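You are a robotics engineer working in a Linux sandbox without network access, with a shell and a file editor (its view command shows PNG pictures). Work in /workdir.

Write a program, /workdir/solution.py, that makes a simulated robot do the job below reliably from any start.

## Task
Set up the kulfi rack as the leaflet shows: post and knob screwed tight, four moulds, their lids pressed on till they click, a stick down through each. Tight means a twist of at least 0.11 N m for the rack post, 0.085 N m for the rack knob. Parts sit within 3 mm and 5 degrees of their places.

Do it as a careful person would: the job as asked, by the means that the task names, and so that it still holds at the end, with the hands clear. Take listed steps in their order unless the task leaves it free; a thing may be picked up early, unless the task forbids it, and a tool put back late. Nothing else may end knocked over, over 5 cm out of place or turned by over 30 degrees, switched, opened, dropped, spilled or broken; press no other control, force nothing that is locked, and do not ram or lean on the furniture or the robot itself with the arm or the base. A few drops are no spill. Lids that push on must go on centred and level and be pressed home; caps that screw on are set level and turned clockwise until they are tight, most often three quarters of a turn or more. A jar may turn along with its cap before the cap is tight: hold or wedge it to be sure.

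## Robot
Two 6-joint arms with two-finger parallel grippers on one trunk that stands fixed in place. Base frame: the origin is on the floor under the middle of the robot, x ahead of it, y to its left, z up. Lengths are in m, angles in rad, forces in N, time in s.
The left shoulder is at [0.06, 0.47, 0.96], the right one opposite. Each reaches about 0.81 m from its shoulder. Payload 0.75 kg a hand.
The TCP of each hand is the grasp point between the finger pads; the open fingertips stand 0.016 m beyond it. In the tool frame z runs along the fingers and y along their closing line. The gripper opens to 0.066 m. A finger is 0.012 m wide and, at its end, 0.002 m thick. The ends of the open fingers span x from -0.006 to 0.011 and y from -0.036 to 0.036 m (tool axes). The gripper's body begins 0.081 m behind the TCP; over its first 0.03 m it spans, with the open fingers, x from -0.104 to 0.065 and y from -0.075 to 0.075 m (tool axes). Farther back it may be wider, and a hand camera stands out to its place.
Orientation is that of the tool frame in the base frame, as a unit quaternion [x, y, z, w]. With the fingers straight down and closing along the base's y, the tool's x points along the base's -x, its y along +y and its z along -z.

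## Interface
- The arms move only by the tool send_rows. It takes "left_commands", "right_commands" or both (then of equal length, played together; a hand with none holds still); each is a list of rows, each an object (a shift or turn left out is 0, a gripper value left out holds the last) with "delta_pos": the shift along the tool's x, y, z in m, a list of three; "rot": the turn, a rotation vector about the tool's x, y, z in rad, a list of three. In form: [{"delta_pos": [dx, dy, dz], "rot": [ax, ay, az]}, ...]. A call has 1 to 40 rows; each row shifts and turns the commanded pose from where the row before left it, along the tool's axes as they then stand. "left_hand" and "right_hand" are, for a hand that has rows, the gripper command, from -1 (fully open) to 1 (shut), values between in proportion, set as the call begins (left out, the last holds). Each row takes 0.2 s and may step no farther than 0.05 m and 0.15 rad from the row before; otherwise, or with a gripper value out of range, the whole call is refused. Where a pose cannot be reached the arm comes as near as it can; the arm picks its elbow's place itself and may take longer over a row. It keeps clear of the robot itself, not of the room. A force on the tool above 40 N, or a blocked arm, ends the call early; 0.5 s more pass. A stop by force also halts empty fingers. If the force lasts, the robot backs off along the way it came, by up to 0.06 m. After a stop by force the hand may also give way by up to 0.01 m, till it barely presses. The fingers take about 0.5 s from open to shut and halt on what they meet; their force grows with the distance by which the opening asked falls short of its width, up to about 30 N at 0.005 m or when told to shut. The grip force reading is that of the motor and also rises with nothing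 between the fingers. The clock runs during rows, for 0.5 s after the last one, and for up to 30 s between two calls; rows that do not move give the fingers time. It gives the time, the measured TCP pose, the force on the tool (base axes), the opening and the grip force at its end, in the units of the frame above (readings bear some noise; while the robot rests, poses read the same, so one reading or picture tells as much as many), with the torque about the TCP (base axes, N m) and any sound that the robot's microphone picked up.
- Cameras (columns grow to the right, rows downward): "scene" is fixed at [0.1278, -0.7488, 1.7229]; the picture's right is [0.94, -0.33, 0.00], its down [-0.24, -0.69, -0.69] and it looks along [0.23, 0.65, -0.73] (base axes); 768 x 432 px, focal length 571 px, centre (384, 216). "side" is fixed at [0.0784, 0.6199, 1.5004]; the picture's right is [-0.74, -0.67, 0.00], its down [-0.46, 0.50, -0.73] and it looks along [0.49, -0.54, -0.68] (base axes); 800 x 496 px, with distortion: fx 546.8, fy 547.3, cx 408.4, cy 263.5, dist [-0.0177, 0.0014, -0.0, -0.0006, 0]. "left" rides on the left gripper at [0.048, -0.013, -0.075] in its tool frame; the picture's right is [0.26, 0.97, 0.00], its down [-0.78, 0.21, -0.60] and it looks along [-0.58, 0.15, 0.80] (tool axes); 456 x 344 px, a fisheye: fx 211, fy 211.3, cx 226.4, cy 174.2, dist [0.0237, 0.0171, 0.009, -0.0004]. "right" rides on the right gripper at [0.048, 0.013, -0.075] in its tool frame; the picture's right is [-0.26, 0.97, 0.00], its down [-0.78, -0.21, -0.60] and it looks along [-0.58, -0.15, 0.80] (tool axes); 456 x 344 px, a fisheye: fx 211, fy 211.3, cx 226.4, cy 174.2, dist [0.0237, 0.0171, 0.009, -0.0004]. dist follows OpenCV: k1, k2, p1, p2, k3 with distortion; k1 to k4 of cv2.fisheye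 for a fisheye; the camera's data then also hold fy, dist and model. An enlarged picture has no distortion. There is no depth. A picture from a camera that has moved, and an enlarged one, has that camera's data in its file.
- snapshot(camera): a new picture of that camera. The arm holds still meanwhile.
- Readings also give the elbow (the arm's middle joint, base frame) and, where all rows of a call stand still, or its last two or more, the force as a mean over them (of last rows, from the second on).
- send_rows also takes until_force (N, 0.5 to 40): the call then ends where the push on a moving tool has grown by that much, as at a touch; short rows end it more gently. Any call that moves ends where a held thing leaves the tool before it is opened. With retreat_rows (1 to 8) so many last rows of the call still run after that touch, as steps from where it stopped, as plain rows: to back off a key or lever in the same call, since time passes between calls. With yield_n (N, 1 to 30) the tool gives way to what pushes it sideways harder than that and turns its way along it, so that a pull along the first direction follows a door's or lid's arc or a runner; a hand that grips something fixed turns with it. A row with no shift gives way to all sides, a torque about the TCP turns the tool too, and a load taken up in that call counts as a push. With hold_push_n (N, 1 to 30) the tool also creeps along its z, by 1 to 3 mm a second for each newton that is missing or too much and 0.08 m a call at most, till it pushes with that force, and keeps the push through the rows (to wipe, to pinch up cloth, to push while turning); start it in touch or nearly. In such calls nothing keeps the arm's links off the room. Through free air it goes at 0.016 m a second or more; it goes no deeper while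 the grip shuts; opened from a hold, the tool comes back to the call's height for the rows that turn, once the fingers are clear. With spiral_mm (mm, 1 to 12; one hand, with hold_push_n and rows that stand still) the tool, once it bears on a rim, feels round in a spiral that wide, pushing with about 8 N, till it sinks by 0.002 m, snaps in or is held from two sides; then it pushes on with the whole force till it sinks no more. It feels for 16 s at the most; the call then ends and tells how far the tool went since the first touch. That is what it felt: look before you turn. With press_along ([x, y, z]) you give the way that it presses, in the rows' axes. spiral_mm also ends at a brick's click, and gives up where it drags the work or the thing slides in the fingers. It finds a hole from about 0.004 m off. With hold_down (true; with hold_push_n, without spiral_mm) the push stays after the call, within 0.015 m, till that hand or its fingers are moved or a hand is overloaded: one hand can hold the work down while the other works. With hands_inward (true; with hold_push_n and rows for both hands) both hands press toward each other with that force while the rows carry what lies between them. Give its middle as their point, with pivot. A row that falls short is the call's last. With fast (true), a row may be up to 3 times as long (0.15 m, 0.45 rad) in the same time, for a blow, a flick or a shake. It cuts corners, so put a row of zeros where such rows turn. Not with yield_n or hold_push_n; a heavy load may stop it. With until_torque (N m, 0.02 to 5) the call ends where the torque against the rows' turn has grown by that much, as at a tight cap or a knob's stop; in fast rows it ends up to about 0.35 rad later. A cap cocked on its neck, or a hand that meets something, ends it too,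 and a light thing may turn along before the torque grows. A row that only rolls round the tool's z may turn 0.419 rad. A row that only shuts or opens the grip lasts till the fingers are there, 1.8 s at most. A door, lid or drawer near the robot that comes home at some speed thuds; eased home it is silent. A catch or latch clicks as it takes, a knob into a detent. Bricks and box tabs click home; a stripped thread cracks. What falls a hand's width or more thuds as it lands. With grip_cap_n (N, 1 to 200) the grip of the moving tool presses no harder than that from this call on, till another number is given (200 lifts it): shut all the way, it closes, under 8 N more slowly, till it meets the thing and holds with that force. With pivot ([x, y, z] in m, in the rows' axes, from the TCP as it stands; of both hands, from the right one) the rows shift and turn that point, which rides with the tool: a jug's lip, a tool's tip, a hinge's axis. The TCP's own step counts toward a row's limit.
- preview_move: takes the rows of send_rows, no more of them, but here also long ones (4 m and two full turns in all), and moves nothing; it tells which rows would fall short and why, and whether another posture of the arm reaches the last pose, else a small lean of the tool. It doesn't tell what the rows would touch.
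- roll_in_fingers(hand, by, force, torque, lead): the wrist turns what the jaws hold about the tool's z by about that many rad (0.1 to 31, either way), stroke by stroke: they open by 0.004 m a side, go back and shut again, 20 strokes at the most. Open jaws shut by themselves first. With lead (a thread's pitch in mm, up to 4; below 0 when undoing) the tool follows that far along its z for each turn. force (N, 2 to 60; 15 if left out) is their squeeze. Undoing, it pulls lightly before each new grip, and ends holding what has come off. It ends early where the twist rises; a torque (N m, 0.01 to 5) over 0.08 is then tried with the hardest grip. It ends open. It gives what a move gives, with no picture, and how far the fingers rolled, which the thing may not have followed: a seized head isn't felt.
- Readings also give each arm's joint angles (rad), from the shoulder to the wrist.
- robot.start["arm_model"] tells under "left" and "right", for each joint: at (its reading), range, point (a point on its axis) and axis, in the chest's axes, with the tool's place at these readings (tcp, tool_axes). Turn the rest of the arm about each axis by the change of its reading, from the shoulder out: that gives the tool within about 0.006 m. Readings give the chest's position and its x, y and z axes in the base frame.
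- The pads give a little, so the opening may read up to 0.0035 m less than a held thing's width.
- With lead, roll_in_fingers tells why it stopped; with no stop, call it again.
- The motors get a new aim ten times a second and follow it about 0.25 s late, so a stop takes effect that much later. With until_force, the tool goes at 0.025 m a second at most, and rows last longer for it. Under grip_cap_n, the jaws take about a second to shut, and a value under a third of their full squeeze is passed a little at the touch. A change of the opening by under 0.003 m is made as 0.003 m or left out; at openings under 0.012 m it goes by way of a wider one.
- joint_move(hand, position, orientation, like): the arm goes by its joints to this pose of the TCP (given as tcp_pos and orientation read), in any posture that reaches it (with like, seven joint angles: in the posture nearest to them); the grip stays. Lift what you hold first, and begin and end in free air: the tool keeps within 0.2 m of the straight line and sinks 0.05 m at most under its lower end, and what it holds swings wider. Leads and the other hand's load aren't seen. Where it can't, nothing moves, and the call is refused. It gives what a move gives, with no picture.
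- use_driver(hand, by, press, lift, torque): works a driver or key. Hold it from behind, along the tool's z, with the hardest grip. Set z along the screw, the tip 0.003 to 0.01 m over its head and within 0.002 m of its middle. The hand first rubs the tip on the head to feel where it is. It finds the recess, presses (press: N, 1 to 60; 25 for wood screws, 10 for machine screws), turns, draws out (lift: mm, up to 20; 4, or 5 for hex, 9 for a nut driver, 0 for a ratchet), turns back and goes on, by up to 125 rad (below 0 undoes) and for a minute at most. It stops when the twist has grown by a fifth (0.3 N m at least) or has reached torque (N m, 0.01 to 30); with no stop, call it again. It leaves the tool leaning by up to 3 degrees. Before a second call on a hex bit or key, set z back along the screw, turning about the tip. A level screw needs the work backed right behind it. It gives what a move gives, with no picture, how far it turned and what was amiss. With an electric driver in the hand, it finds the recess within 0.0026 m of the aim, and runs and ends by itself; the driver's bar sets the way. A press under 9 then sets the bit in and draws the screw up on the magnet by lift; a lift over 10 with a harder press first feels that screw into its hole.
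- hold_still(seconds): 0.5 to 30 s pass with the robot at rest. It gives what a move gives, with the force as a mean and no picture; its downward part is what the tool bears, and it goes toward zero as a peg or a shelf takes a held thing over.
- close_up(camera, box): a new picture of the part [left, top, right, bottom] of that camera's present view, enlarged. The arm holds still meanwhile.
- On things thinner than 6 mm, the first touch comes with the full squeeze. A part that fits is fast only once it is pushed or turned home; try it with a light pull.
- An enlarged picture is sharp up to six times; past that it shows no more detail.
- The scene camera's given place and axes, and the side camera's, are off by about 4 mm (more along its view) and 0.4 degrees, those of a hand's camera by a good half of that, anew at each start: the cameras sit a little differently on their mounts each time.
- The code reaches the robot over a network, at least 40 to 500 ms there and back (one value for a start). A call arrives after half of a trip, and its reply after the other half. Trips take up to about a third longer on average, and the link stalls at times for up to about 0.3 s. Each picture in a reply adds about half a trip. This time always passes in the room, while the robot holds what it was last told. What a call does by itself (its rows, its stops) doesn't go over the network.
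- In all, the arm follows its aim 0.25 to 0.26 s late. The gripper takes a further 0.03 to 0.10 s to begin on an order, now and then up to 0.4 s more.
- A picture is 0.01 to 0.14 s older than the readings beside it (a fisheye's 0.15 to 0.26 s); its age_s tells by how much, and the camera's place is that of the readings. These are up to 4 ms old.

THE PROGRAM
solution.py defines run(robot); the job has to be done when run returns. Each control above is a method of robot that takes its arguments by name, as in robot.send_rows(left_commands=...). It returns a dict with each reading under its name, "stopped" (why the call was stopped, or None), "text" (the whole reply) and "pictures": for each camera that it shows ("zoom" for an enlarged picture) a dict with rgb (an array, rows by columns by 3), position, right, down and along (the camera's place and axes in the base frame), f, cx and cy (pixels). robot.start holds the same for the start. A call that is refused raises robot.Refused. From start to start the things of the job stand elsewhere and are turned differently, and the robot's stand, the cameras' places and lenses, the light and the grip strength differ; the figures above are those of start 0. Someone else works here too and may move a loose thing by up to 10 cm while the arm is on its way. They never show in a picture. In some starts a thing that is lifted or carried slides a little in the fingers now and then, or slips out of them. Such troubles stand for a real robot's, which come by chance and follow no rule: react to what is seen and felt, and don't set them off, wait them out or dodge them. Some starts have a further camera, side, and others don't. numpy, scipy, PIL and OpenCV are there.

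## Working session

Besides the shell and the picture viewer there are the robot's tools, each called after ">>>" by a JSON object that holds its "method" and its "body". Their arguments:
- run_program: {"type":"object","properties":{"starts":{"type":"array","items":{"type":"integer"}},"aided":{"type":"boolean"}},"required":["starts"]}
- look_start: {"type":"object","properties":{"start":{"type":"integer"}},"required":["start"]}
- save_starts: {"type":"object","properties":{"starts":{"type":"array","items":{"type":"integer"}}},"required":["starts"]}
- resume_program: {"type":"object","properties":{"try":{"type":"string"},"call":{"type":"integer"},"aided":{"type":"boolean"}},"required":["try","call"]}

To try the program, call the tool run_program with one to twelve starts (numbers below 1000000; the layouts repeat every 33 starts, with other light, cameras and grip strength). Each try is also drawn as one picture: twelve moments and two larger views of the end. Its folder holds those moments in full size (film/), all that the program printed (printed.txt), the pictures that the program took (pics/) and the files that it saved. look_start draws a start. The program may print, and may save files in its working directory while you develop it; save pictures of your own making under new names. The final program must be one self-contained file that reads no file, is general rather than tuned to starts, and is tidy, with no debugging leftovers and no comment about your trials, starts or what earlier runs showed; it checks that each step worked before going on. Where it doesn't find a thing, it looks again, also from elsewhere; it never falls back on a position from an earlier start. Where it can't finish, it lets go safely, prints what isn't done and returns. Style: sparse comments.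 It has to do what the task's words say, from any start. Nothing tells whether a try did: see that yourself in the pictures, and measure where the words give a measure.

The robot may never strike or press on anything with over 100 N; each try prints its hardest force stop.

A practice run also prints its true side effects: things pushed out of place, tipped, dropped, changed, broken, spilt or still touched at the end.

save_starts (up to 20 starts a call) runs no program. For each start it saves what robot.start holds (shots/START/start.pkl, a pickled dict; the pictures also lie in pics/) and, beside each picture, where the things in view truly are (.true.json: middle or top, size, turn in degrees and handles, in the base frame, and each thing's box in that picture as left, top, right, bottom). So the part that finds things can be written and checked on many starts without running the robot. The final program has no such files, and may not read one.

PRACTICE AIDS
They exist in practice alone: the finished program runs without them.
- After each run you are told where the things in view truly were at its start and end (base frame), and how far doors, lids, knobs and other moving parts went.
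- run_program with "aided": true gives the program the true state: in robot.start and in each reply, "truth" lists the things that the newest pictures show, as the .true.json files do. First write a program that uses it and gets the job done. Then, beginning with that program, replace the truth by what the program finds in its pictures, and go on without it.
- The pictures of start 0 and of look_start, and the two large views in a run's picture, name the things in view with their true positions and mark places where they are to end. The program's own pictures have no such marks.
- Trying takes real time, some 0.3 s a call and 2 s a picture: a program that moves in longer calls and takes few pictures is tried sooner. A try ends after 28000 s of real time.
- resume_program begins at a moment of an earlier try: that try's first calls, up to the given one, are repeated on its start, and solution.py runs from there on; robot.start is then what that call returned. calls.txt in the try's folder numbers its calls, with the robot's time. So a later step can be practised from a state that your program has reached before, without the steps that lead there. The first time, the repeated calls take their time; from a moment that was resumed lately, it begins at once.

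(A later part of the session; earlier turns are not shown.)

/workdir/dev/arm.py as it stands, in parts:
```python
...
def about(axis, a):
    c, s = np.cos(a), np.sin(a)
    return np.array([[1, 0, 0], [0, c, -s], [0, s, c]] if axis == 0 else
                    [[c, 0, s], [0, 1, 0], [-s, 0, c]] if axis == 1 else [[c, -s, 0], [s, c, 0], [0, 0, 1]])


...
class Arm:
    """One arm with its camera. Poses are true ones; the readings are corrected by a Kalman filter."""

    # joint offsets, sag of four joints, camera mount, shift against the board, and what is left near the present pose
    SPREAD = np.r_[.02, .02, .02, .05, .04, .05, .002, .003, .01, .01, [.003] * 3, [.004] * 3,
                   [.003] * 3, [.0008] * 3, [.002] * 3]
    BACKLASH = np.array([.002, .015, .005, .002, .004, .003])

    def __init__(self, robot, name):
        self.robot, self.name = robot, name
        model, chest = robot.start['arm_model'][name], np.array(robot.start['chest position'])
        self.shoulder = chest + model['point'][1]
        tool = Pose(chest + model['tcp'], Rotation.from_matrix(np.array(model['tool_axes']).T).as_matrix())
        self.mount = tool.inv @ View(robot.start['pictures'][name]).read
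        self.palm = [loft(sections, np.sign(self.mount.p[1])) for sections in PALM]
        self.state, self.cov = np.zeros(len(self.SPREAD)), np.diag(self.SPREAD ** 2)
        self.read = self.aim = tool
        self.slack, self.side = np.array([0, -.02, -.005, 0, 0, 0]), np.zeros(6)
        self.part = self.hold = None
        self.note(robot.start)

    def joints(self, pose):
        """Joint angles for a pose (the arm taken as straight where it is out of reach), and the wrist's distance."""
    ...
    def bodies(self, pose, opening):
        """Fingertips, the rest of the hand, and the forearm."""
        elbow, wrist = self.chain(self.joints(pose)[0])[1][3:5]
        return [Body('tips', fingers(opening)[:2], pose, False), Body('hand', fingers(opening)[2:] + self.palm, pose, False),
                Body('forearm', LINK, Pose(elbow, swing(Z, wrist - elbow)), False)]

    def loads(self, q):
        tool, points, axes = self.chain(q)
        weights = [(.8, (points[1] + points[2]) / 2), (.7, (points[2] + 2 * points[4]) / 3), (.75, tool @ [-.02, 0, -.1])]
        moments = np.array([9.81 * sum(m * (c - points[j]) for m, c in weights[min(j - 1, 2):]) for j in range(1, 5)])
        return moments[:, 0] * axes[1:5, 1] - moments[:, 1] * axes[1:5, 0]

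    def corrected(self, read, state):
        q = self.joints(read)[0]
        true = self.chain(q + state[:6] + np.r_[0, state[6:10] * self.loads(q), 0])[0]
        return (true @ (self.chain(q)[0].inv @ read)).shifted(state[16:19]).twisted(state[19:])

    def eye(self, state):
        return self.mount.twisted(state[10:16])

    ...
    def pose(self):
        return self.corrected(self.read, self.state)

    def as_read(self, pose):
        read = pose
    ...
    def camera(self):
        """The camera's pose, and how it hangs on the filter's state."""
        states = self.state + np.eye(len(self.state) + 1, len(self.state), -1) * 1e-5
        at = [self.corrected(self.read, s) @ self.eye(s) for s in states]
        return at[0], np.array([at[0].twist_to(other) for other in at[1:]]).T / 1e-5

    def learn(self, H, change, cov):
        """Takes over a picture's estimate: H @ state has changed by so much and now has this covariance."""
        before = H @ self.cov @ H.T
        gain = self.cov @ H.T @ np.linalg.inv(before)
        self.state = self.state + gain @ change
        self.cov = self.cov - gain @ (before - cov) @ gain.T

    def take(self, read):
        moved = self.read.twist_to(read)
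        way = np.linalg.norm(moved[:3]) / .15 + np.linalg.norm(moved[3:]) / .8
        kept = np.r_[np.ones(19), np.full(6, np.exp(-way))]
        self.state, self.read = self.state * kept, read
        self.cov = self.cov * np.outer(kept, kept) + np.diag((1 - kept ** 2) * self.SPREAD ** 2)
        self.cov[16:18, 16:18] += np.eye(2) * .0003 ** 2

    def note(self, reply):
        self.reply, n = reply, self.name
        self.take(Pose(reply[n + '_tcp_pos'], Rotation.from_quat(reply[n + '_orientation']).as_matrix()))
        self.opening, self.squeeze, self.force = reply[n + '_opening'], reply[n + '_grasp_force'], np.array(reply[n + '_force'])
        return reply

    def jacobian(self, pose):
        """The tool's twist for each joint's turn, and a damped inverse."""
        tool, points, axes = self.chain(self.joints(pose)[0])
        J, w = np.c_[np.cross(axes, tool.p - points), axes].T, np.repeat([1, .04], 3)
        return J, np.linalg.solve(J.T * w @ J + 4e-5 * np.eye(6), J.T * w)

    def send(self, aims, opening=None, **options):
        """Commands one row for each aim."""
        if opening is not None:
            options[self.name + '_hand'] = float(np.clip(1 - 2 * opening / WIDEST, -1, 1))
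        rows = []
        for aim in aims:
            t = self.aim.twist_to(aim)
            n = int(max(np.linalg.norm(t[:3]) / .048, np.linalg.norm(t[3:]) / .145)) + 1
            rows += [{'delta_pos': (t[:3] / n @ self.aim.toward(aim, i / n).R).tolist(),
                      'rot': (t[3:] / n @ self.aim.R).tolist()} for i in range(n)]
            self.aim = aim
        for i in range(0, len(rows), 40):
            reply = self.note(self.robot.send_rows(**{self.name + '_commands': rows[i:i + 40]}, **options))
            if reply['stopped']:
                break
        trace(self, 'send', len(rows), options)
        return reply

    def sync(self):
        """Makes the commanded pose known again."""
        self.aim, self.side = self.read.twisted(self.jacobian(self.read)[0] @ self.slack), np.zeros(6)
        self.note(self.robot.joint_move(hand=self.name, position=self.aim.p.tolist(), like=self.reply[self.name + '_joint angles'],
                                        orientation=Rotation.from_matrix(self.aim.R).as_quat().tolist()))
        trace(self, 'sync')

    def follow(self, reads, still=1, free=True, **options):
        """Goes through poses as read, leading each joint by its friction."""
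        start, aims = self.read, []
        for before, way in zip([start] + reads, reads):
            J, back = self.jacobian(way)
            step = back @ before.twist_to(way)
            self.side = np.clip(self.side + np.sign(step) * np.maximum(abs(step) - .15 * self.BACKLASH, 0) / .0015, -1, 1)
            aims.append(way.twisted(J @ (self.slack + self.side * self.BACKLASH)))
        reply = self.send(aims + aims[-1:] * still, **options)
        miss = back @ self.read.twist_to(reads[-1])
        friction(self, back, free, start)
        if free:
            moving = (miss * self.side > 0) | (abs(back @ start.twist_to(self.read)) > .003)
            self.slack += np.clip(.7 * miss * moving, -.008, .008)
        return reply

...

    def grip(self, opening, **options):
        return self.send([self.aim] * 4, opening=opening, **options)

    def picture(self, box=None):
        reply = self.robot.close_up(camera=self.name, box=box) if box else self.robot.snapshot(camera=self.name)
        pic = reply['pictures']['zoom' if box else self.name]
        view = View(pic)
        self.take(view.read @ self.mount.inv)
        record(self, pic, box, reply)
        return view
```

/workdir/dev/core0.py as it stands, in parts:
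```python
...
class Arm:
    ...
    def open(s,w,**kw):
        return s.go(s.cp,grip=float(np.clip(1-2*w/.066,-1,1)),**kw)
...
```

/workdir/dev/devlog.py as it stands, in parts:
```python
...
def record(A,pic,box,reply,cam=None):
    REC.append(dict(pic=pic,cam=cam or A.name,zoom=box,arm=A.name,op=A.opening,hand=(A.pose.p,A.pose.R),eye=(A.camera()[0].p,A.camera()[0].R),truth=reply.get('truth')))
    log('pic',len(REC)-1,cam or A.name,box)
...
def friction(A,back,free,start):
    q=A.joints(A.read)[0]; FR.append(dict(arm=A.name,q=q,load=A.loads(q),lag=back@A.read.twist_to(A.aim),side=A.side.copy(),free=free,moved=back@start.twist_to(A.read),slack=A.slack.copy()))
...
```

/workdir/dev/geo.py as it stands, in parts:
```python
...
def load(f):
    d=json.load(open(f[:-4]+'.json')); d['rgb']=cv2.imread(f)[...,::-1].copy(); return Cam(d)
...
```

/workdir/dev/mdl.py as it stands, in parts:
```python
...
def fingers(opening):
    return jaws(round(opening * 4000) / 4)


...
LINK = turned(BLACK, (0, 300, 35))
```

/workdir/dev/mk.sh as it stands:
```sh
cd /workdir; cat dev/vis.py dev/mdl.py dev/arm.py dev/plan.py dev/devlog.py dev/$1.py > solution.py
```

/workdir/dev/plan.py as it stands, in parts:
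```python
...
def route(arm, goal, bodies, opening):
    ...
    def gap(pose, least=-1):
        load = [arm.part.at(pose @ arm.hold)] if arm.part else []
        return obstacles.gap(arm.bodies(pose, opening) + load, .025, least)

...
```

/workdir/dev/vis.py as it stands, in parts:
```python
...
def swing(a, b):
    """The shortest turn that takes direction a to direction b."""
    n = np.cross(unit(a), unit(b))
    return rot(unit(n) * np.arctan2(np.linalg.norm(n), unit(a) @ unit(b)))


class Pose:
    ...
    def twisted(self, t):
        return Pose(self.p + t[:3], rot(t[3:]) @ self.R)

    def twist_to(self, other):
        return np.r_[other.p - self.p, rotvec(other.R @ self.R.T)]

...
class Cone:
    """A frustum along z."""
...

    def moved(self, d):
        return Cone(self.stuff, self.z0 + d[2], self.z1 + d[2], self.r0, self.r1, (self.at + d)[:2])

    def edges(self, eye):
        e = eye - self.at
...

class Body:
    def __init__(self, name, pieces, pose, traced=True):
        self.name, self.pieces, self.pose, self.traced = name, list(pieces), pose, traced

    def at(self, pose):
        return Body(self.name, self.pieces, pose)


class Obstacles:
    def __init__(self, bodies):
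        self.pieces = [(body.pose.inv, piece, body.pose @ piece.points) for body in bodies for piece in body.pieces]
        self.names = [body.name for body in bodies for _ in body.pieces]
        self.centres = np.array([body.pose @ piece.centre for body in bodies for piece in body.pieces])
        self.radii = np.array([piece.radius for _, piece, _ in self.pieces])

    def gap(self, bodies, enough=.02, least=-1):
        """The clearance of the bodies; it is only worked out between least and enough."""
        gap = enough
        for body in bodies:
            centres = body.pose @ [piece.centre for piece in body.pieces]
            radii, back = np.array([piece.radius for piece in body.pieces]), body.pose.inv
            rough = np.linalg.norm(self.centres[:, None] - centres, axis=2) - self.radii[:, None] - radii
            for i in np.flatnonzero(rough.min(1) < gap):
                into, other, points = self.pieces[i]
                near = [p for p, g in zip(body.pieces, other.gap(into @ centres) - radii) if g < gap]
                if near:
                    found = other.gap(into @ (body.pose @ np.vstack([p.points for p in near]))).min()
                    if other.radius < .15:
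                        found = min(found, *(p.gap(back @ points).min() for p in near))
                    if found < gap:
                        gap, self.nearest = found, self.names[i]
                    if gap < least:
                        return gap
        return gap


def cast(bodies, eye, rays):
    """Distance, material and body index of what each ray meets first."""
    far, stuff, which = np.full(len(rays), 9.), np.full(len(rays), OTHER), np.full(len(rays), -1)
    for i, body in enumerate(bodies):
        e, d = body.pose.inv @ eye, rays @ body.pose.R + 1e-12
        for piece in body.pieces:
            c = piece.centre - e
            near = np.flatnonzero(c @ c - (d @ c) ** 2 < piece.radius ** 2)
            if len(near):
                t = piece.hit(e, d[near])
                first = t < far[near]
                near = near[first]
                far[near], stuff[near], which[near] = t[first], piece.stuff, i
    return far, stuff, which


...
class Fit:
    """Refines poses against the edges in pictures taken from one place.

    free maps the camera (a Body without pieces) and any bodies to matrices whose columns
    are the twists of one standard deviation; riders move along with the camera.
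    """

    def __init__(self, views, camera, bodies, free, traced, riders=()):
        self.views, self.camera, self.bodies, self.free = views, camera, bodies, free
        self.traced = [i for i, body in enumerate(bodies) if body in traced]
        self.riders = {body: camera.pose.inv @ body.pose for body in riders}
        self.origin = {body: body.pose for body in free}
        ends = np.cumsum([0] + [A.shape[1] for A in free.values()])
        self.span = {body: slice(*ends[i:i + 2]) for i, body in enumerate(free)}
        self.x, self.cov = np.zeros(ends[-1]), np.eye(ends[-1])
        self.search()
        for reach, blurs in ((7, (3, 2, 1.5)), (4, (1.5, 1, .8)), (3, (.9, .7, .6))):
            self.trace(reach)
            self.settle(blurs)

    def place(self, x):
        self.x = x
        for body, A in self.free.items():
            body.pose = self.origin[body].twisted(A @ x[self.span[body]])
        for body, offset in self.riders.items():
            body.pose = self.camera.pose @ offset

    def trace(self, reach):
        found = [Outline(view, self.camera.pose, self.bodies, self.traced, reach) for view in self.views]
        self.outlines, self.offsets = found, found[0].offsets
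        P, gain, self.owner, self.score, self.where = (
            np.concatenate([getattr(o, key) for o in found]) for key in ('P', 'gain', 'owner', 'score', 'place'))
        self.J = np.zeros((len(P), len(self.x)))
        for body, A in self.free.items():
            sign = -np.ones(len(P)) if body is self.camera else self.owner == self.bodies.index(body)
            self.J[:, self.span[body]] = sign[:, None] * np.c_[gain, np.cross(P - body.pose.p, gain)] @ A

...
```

View /workdir/start0/pics/000_scene.png

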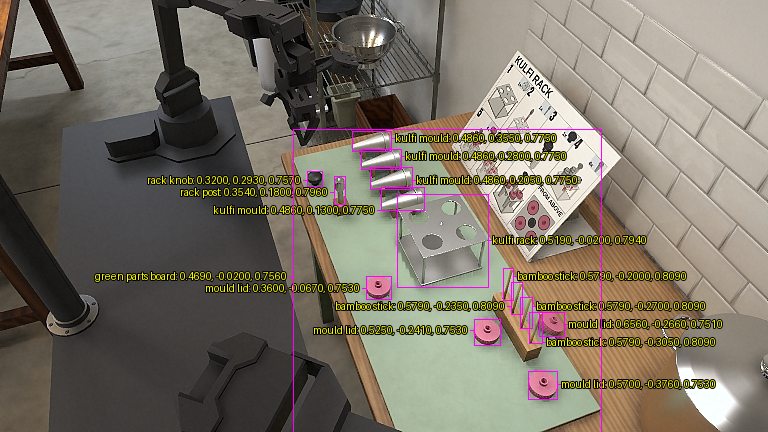

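```bash
cd /workdir; cat > dev/fr.py <<'E'
import sys,pickle,numpy as np,glob
np.set_printoptions(suppress=True,linewidth=200,precision=3)
F=[f for r in sys.argv[1:] for p in glob.glob(f'/workdir/runs/{r}*/rec.pkl') for f in pickle.load(open(p,'rb'))['fr'] if f['free']]
print(len(F))
for j in (1,2):
    print('joint',j)
    for f in F:
        if abs(f['moved'][j])>.004: print(f['arm'][0],'q',f['q'][1:3].round(2),'load',f['load'][j-1].round(2),'moved',round(f['moved'][j]*1000),'side',f['side'][j].round(1),'lag',round(f['lag'][j]*1000,1))
E
python3 dev/fr.py 012 | head -80
```

```text
49
joint 1
r q [-0.05  2.01] load 3.33 moved -350 side -1.0 lag -23.7
l q [0.27 1.67] load 5.09 moved -75 side -1.0 lag -36.8
r q [-0.28  1.97] load 2.29 moved -146 side -1.0 lag -15.6
l q [0.94 1.18] load 7.24 moved 1206 side 1.0 lag -3.7
l q [1.   1.17] load 7.34 moved 55 side 1.0 lag -2.2
l q [1.   1.18] load 7.32 moved 5 side 1.0 lag -5.9
l q [1.04 1.18] load 7.34 moved 32 side 1.0 lag -2.9
l q [0.96 1.18] load 7.27 moved -80 side -1.0 lag -52.3
l q [0.99 0.74] load 8.86 moved 1001 side 1.0 lag -7.6
l q [1.   0.84] load 8.82 moved 18 side 1.0 lag -11.8
l q [1.11 0.55] load 9.01 moved -86 side -1.0 lag -53.1
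l q [-0.29  1.96] load 2.23 moved -472 side -1.0 lag -21.8
r q [0.95 0.57] load 8.2 moved 2110 side 1.0 lag -10.2
r q [0.94 0.63] load 8.17 moved -8 side -1.0 lag -47.8
r q [0.93 0.62] load 8.16 moved -5 side -1.0 lag -59.1
r q [0.92 0.64] load 8.11 moved -12 side -1.0 lag -52.2
r q [0.92 0.7 ] load 8.11 moved 7 side 1.0 lag -10.6
r q [0.92 0.7 ] load 8.12 moved 4 side 1.0 lag -11.8
r q [0.95 0.51] load 7.89 moved 32 side 1.0 lag -9.8
r q [-0.28  1.97] load 2.28 moved -914 side -1.0 lag -21.3
l q [0.67 1.88] load 5.1 moved 1234 side 1.0 lag -2.5
l q [0.76 1.88] load 5.22 moved 94 side 1.0 lag -0.2
l q [0.76 1.88] load 5.2 moved 5 side 1.0 lag -2.0
l q [0.82 1.88] load 5.28 moved 61 side 1.0 lag -1.0
l q [0.83 1.87] load 5.3 moved 4 side 1.0 lag -4.5
l q [0.68 1.89] load 5.08 moved -144 side -1.0 lag -39.5
l q [1.04 0.49] load 8.99 moved 3265 side 1.0 lag -11.3
l q [1.06 0.53] load 9.05 moved 26 side 1.0 lag -16.5
l q [1.05 0.58] load 9.03 moved -7 side -1.0 lag -46.9
l q [1.04 0.59] load 9.01 moved -7 side -1.0 lag -41.4
l q [1.02 0.5 ] load 8.89 moved -48 side -1.0 lag -71.1
l q [-0.3   1.98] load 2.19 moved -522 side -1.0 lag -25.4
r q [1.   0.32] load 8.24 moved 3573 side 1.0 lag -4.1
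r q [0.96 0.47] load 8.2 moved -20 side -1.0 lag -42.7
r q [0.94 0.54] load 8.18 moved -7 side -1.0 lag -53.8
r q [0.94 0.55] load 8.16 moved -5 side -1.0 lag -55.2
r q [0.93 0.56] load 8.15 moved -6 side -1.0 lag -51.5
r q [0.98 0.32] load 8.17 moved 95 side 1.0 lag -15.7
r q [-0.29  1.98] load 2.24 moved -940 side -1.0 lag -19.5
joint 2
r q [-0.05  2.01] load 3.58 moved 657 side 1.0 lag 0.9
l q [0.27 1.67] load 3.58 moved 541 side 1.0 lag -0.5
r q [-0.28  1.97] load 3.8 moved -113 side -1.0 lag -14.7
l q [0.94 1.18] load 2.75 moved -1766 side -1.0 lag -10.6
l q [1.   1.17] load 2.67 moved -9 side -0.9 lag -3.4
l q [1.   1.18] load 2.64 moved 8 side 1.0 lag 3.3
l q [1.04 1.18] load 2.56 moved 9 side 1.0 lag -1.9
l q [1.04 1.17] load 2.57 moved -8 side -1.0 lag -8.0
l q [0.99 0.74] load 4.23 moved -2192 side -1.0 lag -6.0
l q [1.   0.84] load 4.16 moved 76 side 1.0 lag 5.0
l q [1.   0.86] load 4.13 moved 21 side 1.0 lag 2.0
l q [1.11 0.55] load 4.04 moved 30 side 1.0 lag -5.9
l q [-0.29  1.96] load 3.84 moved 85 side 1.0 lag -0.7
r q [0.95 0.57] load 3.68 moved -3615 side -1.0 lag -4.5
r q [0.95 0.63] load 3.69 moved 46 side 1.0 lag 3.5
r q [0.94 0.63] load 3.69 moved 6 side 1.0 lag -0.5
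r q [0.94 0.62] load 3.7 moved -12 side -0.1 lag 4.1
r q [0.92 0.64] load 3.7 moved 21 side 1.0 lag 9.8
r q [0.92 0.63] load 3.7 moved -8 side -1.0 lag 1.5
r q [0.92 0.7 ] load 3.7 moved 58 side 1.0 lag 8.2
r q [0.95 0.51] load 3.39 moved -189 side -1.0 lag -11.4
r q [-0.28  1.97] load 3.82 moved 517 side 1.0 lag 2.9
l q [0.67 1.88] load 1.67 moved -1082 side -1.0 lag -4.9
l q [0.76 1.88] load 1.4 moved -6 side -0.6 lag -1.0
l q [0.76 1.88] load 1.37 moved 5 side 1.0 lag 4.9
l q [0.82 1.88] load 1.2 moved -8 side -1.0 lag -8.4
l q [0.83 1.87] load 1.21 moved -6 side -1.0 lag -5.3
l q [0.68 1.89] load 1.6 moved 9 side 1.0 lag 5.9
l q [1.04 0.49] load 4.21 moved -6716 side -1.0 lag 0.1
l q [1.06 0.53] load 4.22 moved 31 side 1.0 lag 18.1
l q [1.05 0.58] load 4.22 moved 40 side 1.0 lag 22.4
l q [1.04 0.59] load 4.22 moved 14 side 1.0 lag 13.2
l q [1.02 0.5 ] load 4.17 moved -42 side -1.0 lag 16.7
l q [-0.3   1.98] load 3.82 moved 273 side 1.0 lag 4.6
r q [1.   0.32] load 3.58 moved -6662 side -1.0 lag -20.5
r q [0.96 0.47] load 3.65 moved 114 side 1.0 lag -11.2
r q [0.96 0.45] load 3.65 moved -13 side -0.6 lag -9.0
r q [0.94 0.54] load 3.68 moved 70 side 1.0 lag 14.0
```

```bash
cd /workdir; python3 dev/dbg.py 012_start12 '[17,18,19,21,23,24]' 3 456; cat dev/e3.py | head -16; cat dev/mont.py
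```

```text
def main(robot,L,R):
    W=trueworld(robot.start['truth']); B=W[0].pose
    post=named(W,'post')[0]; rack=named(W,'rack')[0]
    over(R,Pose([.36,-.2,.95],pointing(30,10))); sight(R,W,views=[calibrate(R)])
    over(L,Pose([.33,.25,.95],pointing(-30,10))); sight(L,W,views=[calibrate(L)])
    G=Pose(rack.pose@[-.038,0,PLATE+.006],pointing(0,20))
    over(R,G.shifted(Z*.05),opening=.058); sight(R,W); R.settle(G.shifted(Z*.025),within=.001); sight(R,W)
    R.move(G,step=.004); R.grip(0); R.picture(); tru('board')
    d=np.array([.47,-.11,.742])-rack.pose.p
    R.move(G.shifted(d),step=.004,free=False); R.picture(); tru('board')
    R.grip(.058); R.move(G.shifted(d+Z*.06),still=2); rack.pose=rack.pose.shifted(d); sight(R,W,{rack:lie(.005,.05)}); tru('kulfi rack')
    over(R,Pose([.33,-.3,1.0],pointing(45,0)))
    G=Pose(post.pose@[0,0,.087],pointing(-60,45))
    over(L,G.shifted(-G.z*.05),opening=.045); sight(L,W); L.settle(G.shifted(-G.z*.02)); sight(L,W)
    L.settle(G); L.grip(0); off=L.pose.inv@post.pose
    L.move(G.shifted(Z*.05),step=.004,still=2); post.pose=L.pose@off; sight(L,W,{post:loose()}); off=L.pose.inv@post.pose; log('off',off)
import sys, cv2, numpy as np
def mont(files,cols,w,out,labels=None):
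    ims=[]
    for i,f in enumerate(files):
        im=cv2.imread(f) if isinstance(f,str) else f
        h=int(round(im.shape[0]*w/im.shape[1])); im=cv2.resize(im,(w,h),interpolation=cv2.INTER_AREA if w<im.shape[1] else cv2.INTER_CUBIC)
        if labels: cv2.putText(im,str(labels[i]),(4,16),0,0.5,(0,255,255),1,cv2.LINE_AA)
        ims.append(im)
    H=max(i.shape[0] for i in ims)
    ims=[cv2.copyMakeBorder(i,0,H-i.shape[0],0,0,0) for i in ims]
    while len(ims)%cols: ims.append(np.zeros_like(ims[0]))
    cv2.imwrite(out,np.vstack([np.hstack(ims[i:i+cols]) for i in range(0,len(ims),cols)]))
if __name__=='__main__':
    fs=sys.argv[4:]
    mont(fs,int(sys.argv[2]),int(sys.argv[3]),sys.argv[1],[f.split('/')[-1][:-4] if f.startswith('runs') else f.split('/')[1] for f in fs])
```

View /tmp/a.png

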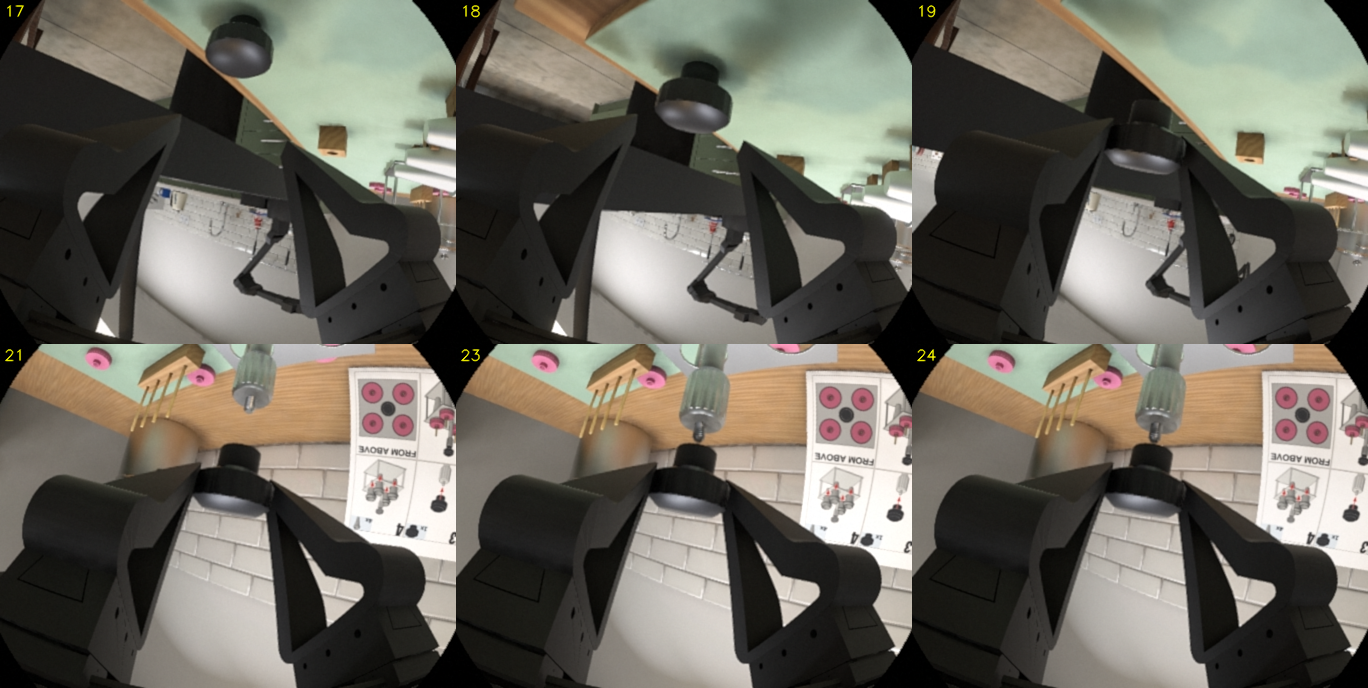

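```bash
cd /workdir; python3 - <<'E'
import re
s=open('dev/vis.py').read()
s=s.replace('''class Body:
    def __init__(self, name, pieces, pose, traced=True):
        self.name, self.pieces, self.pose, self.traced = name, list(pieces), pose, traced

    def at(self, pose):
        return Body(self.name, self.pieces, pose)
''','''class Body:
    """Pieces at a pose, which may ride on another body."""

    def __init__(self, name, pieces, pose=Pose(), carrier=None):
        self.name, self.pieces, self.local, self.carrier = name, pieces, pose, carrier

    @property
    def pose(self):
        return self.carrier.pose @ self.local if self.carrier else self.local

    @pose.setter
    def pose(self, pose):
        self.local = self.carrier.pose.inv @ pose if self.carrier else pose

    def ride(self, carrier):
        pose, self.carrier = self.pose, carrier
        self.pose = pose

    def follows(self, other):
        return self is other or bool(self.carrier) and self.carrier.follows(other)

    def at(self, pose):
        return Body(self.name, self.pieces, pose)
''')
s=s.replace('''    def moved(self, d):
        return Cone(self.stuff, self.z0 + d[2], self.z1 + d[2], self.r0, self.r1, (self.at + d)[:2])

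''','')
s=s.replace('''    free maps the camera (a Body without pieces) and any bodies to matrices whose columns
    are the twists of one standard deviation; riders move along with the camera.
''','''    free maps the camera (a Body without pieces) and any bodies, carriers first, to matrices
    whose columns are the twists of one standard deviation.
''')
s=s.replace('free, traced, riders=()):','free, traced):')
s=s.replace('''        self.riders = {body: camera.pose.inv @ body.pose for body in riders}
        self.origin = {body: body.pose for body in free}
''','''        self.origin = {body: body.local for body in free}
''')
s=s.replace('''            body.pose = self.origin[body].twisted(A @ x[self.span[body]])
        for body, offset in self.riders.items():
            body.pose = self.camera.pose @ offset
''','''            body.local = self.origin[body]
            body.pose = body.pose.twisted(A @ x[self.span[body]])
''')
s=s.replace('''            sign = -np.ones(len(P)) if body is self.camera else self.owner == self.bodies.index(body)
''','''            sign = np.array([other.follows(body) for other in self.bodies], float)[self.owner] - (body is self.camera)
''')
s=s.replace('''        self.pieces = [(body.pose.inv, piece, body.pose @ piece.points) for body in bodies for piece in body.pieces]
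        self.names = [body.name for body in bodies for _ in body.pieces]
''','''        self.pieces = [(body.pose.inv, piece, body.pose @ piece.points) for body in bodies for piece in body.pieces]
        self.names = [body.name for body in bodies for _ in body.pieces]  #D
''')
s=s.replace('''                    if found < gap:
                        gap, self.nearest = found, self.names[i]
''','''                    if found < gap: self.nearest = self.names[i]  #D
                    gap = min(gap, found)
''')
s=s.replace("e, d = body.pose.inv @ eye, rays @ body.pose.R + 1e-12","back = body.pose.inv\n        e, d = back @ eye, rays @ back.R.T + 1e-12")
open('dev/vis.py','w').write(s)

s=open('dev/arm.py').read()
s=s.replace('''    BACKLASH = np.array([.002, .015, .005, .002, .004, .003])
''','')
s=s.replace('''np.array([0, -.02, -.005, 0, 0, 0]), np.zeros(6)
        self.part = self.hold = None
''','''np.zeros(6), np.zeros(6)
        self.tool, self.part = Body('tool', []), None
''')
s=s.replace('''        return [Body('tips', fingers(opening)[:2], pose, False), Body('hand', fingers(opening)[2:] + self.palm, pose, False),
                Body('forearm', LINK, Pose(elbow, swing(Z, wrist - elbow)), False)]
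''','''        return [Body('tips', fingers(opening)[:2], pose), Body('hand', fingers(opening)[2:] + self.palm, pose),
                Body('forearm', LINK, Pose(elbow, swing(Z, wrist - elbow)))]
''')
s=s.replace('''        return self.corrected(self.read, self.state)

''','''        return self.tool.pose

''')
s=s.replace('''        self.cov = self.cov - gain @ (before - cov) @ gain.T
''','''        self.cov = self.cov - gain @ (before - cov) @ gain.T
        self.tool.pose = self.corrected(self.read, self.state)
''')
s=s.replace('''        self.cov[16:18, 16:18] += np.eye(2) * .0003 ** 2
''','''        self.cov[16:18, 16:18] += np.eye(2) * .0003 ** 2
        self.tool.pose = self.corrected(read, self.state)
''')
s=s.replace('''    def sync(self):
        """Makes the commanded pose known again."""
        self.aim, self.side = self.read.twisted(self.jacobian(self.read)[0] @ self.slack), np.zeros(6)
''','''    def play(self, pose):
        """How far the command has to lead each joint against its load, and half the width of its dead band."""
        load = np.r_[0, self.loads(self.joints(pose)[0]), 0]
        return (self.slack - [0, .004, 0, 0, 0, 0] - load * [0, .0032, .0013, 0, 0, 0],
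                [.002, .005, .004, .002, .004, .003] + abs(load) * [0, .0018, .0006, 0, 0, 0])

    def sync(self):
        """Makes the commanded pose known again."""
        self.aim, self.side = self.read.twisted(self.jacobian(self.read)[0] @ self.play(self.read)[0]), np.zeros(6)
''')
s=s.replace('''            step = back @ before.twist_to(way)
            self.side = np.clip(self.side + np.sign(step) * np.maximum(abs(step) - .15 * self.BACKLASH, 0) / .0015, -1, 1)
            aims.append(way.twisted(J @ (self.slack + self.side * self.BACKLASH)))
''','''            step = back @ before.twist_to(way)
            self.slack *= np.exp(-np.linalg.norm(step[:3]) / 2)
            sag, band = self.play(way)
            self.side = np.clip(self.side + np.sign(step) * np.maximum(abs(step) - .15 * band, 0) / .0015, -1, 1)
            aims.append(way.twisted(J @ (sag + self.side * band)))
''')
s=s.replace('''    def grip(self, opening, **options):''','''    def roll(self, angle, step=.4, sink=0., **options):
        """Turns the wrist alone, going down by sink for each radian; returns the angle made."""
        n, before = int(abs(angle) / step) + 1, self.reply[self.name + '_joint angles'][-1]
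        rows = [{'delta_pos': [0, 0, sink * angle / n], 'rot': [0, 0, angle / n]}] * n
        self.note(self.robot.send_rows(**{self.name + '_commands': rows}, **options))
        self.aim = self.aim @ Pose(Z * sink * angle, about(2, angle))
        trace(self, 'roll', round(angle, 2), round(self.reply[self.name + '_joint angles'][-1] - before, 3), options)  #D
        return self.reply[self.name + '_joint angles'][-1] - before

    def grip(self, opening, **options):''')
s=s.replace("        trace(self, 'send', len(rows), options)\n","        trace(self, 'send', len(rows), options)  #D\n").replace("        trace(self, 'sync')\n","        trace(self, 'sync')  #D\n").replace("        friction(self, back, free, start)\n","        friction(self, back, free, start)  #D\n").replace("        record(self, pic, box, reply)\n","        record(self, pic, box, reply)  #D\n")
open('dev/arm.py','w').write(s)
s=open('dev/plan.py').read()
s=s.replace("[arm.part.at(pose @ arm.hold)]","[arm.part.at(pose @ arm.part.local)]")
open('dev/plan.py','w').write(s)
E
python3 - <<'E'
import pickle,numpy as np
s=pickle.load(open('/workdir/shots/0/start.pkl','rb'))
print(s['arm_model']['right']['range'],s.keys())
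F=[f for f in pickle.load(open('/workdir/runs/012_start12/rec.pkl','rb'))['fr'] if f['free']]
for j in (0,3,4,5):
    for sd in (-1,1):
        a=np.array([(f['lag'][j]*1000,f['load'][j-1] if 0<j<5 else 0) for f in F if f['moved'][j]*sd>.004 and f['side'][j]==sd])
        print(j,sd,len(a),a[:,0].round(),a[:,1].round(1) if j in(3,4) else '')
E
python3 dev/top.py 2>&1 | tail -3; cat dev/top.py
```

```text
[[-3.05433, 3.05433], [-1.81514, 1.22173], [0.0, 0.0], [0.03491, 3.10669], [-3.05433, 3.05433], [-1.8326, 2.19911], [-3.05433, 3.05433]] dict_keys(['stopped', 'text', 'time_s', 'left_tcp_pos', 'left_orientation', 'left_force', 'left_wrist_torque', 'left_opening', 'left_grasp_force', 'left_joint angles', 'left_elbow', 'right_tcp_pos', 'right_orientation', 'right_force', 'right_wrist_torque', 'right_opening', 'right_grasp_force', 'right_joint angles', 'right_elbow', 'chest position', 'chest axes', 'pictures', 'arm_model'])
0 -1 4 [-3. -1. -2. -2.] 
0 1 6 [2. 2. 4. 1. 1. 6.] 
3 -1 8 [-1. -3. -7. -3. -3. -1. -3.  0.] [0.  0.5 0.5 0.1 0.1 0.  0.3 0.2]
3 1 13 [-0.  3. -5.  1. -0. -1.  3.  1.  1.  3.  8. -6.  3.] [-0.  -0.1  0.5  0.1  0.5 -0.   0.   0.   0.3 -0.2 -0.2  0.3 -0. ]
4 -1 17 [ -6.  -1.   1.  -1. -11.  -6.  -4.  -8. -11.  -0.  -2. -21. -15.   5.
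 -13. -12.  -8.] [ 0.3  0.2 -0.5 -0.5  0.6  0.6  0.1  0.1  0.1 -0.6 -0.6  0.6  0.6  0.1
  0.1  0.1  0.1]
4 1 17 [  6.   8.   5.  -7.   7.  -1.  -7.   4.  -1.   5.   6.  -9. -18.   4.
   8.   4.  -5.] [ 0.3 -0.4 -0.5  0.7  0.2  0.1  0.1 -0.2 -0.6 -0.6 -0.6  0.6  0.5  0.3
  0.1  0.1  0.1]
5 -1 15 [ -2.  -2.   2.  -0.  -4.   0.  -3.  -2.  -2.  -7. -12.   2.  -3.  -1.
  -1.] 
5 1 9 [ 1. 12.  5.  4. -1.  3. -1.  1.  3.] 
from dbg import *
def top(W,k=420,extra=None):
    im=np.full((int(.62*k),int(1.15*k),3),255,np.uint8); f=lambda p:(int((.5-p[1])*k),int((.76-p[0])*k))
    for sy in(.47,-.47):
        for r in(.555,.75): cv2.circle(im,f((.06,sy)),int(r*k),(200,200,200),1,cv2.LINE_AA)
    for b in W:
        if b.name=='table': continue
        for pc in b.pieces:
            P=b.pose@pc.edges(np.array([0,0,9.]))[0]; c={GREEN:(0,160,0),STEEL:(90,90,90),WOOD:(0,100,180),PINK:(180,0,255),BLACK:(0,0,0)}.get(pc.stuff,(255,0,0))
            cv2.polylines(im,[cv2.convexHull(np.array([f(p) for p in P]))],True,c,1)
    return im
if __name__=='__main__':
    mont([top(world(s)) for s in range(33)],5,400,'/tmp/b.png',list(range(33)))
```

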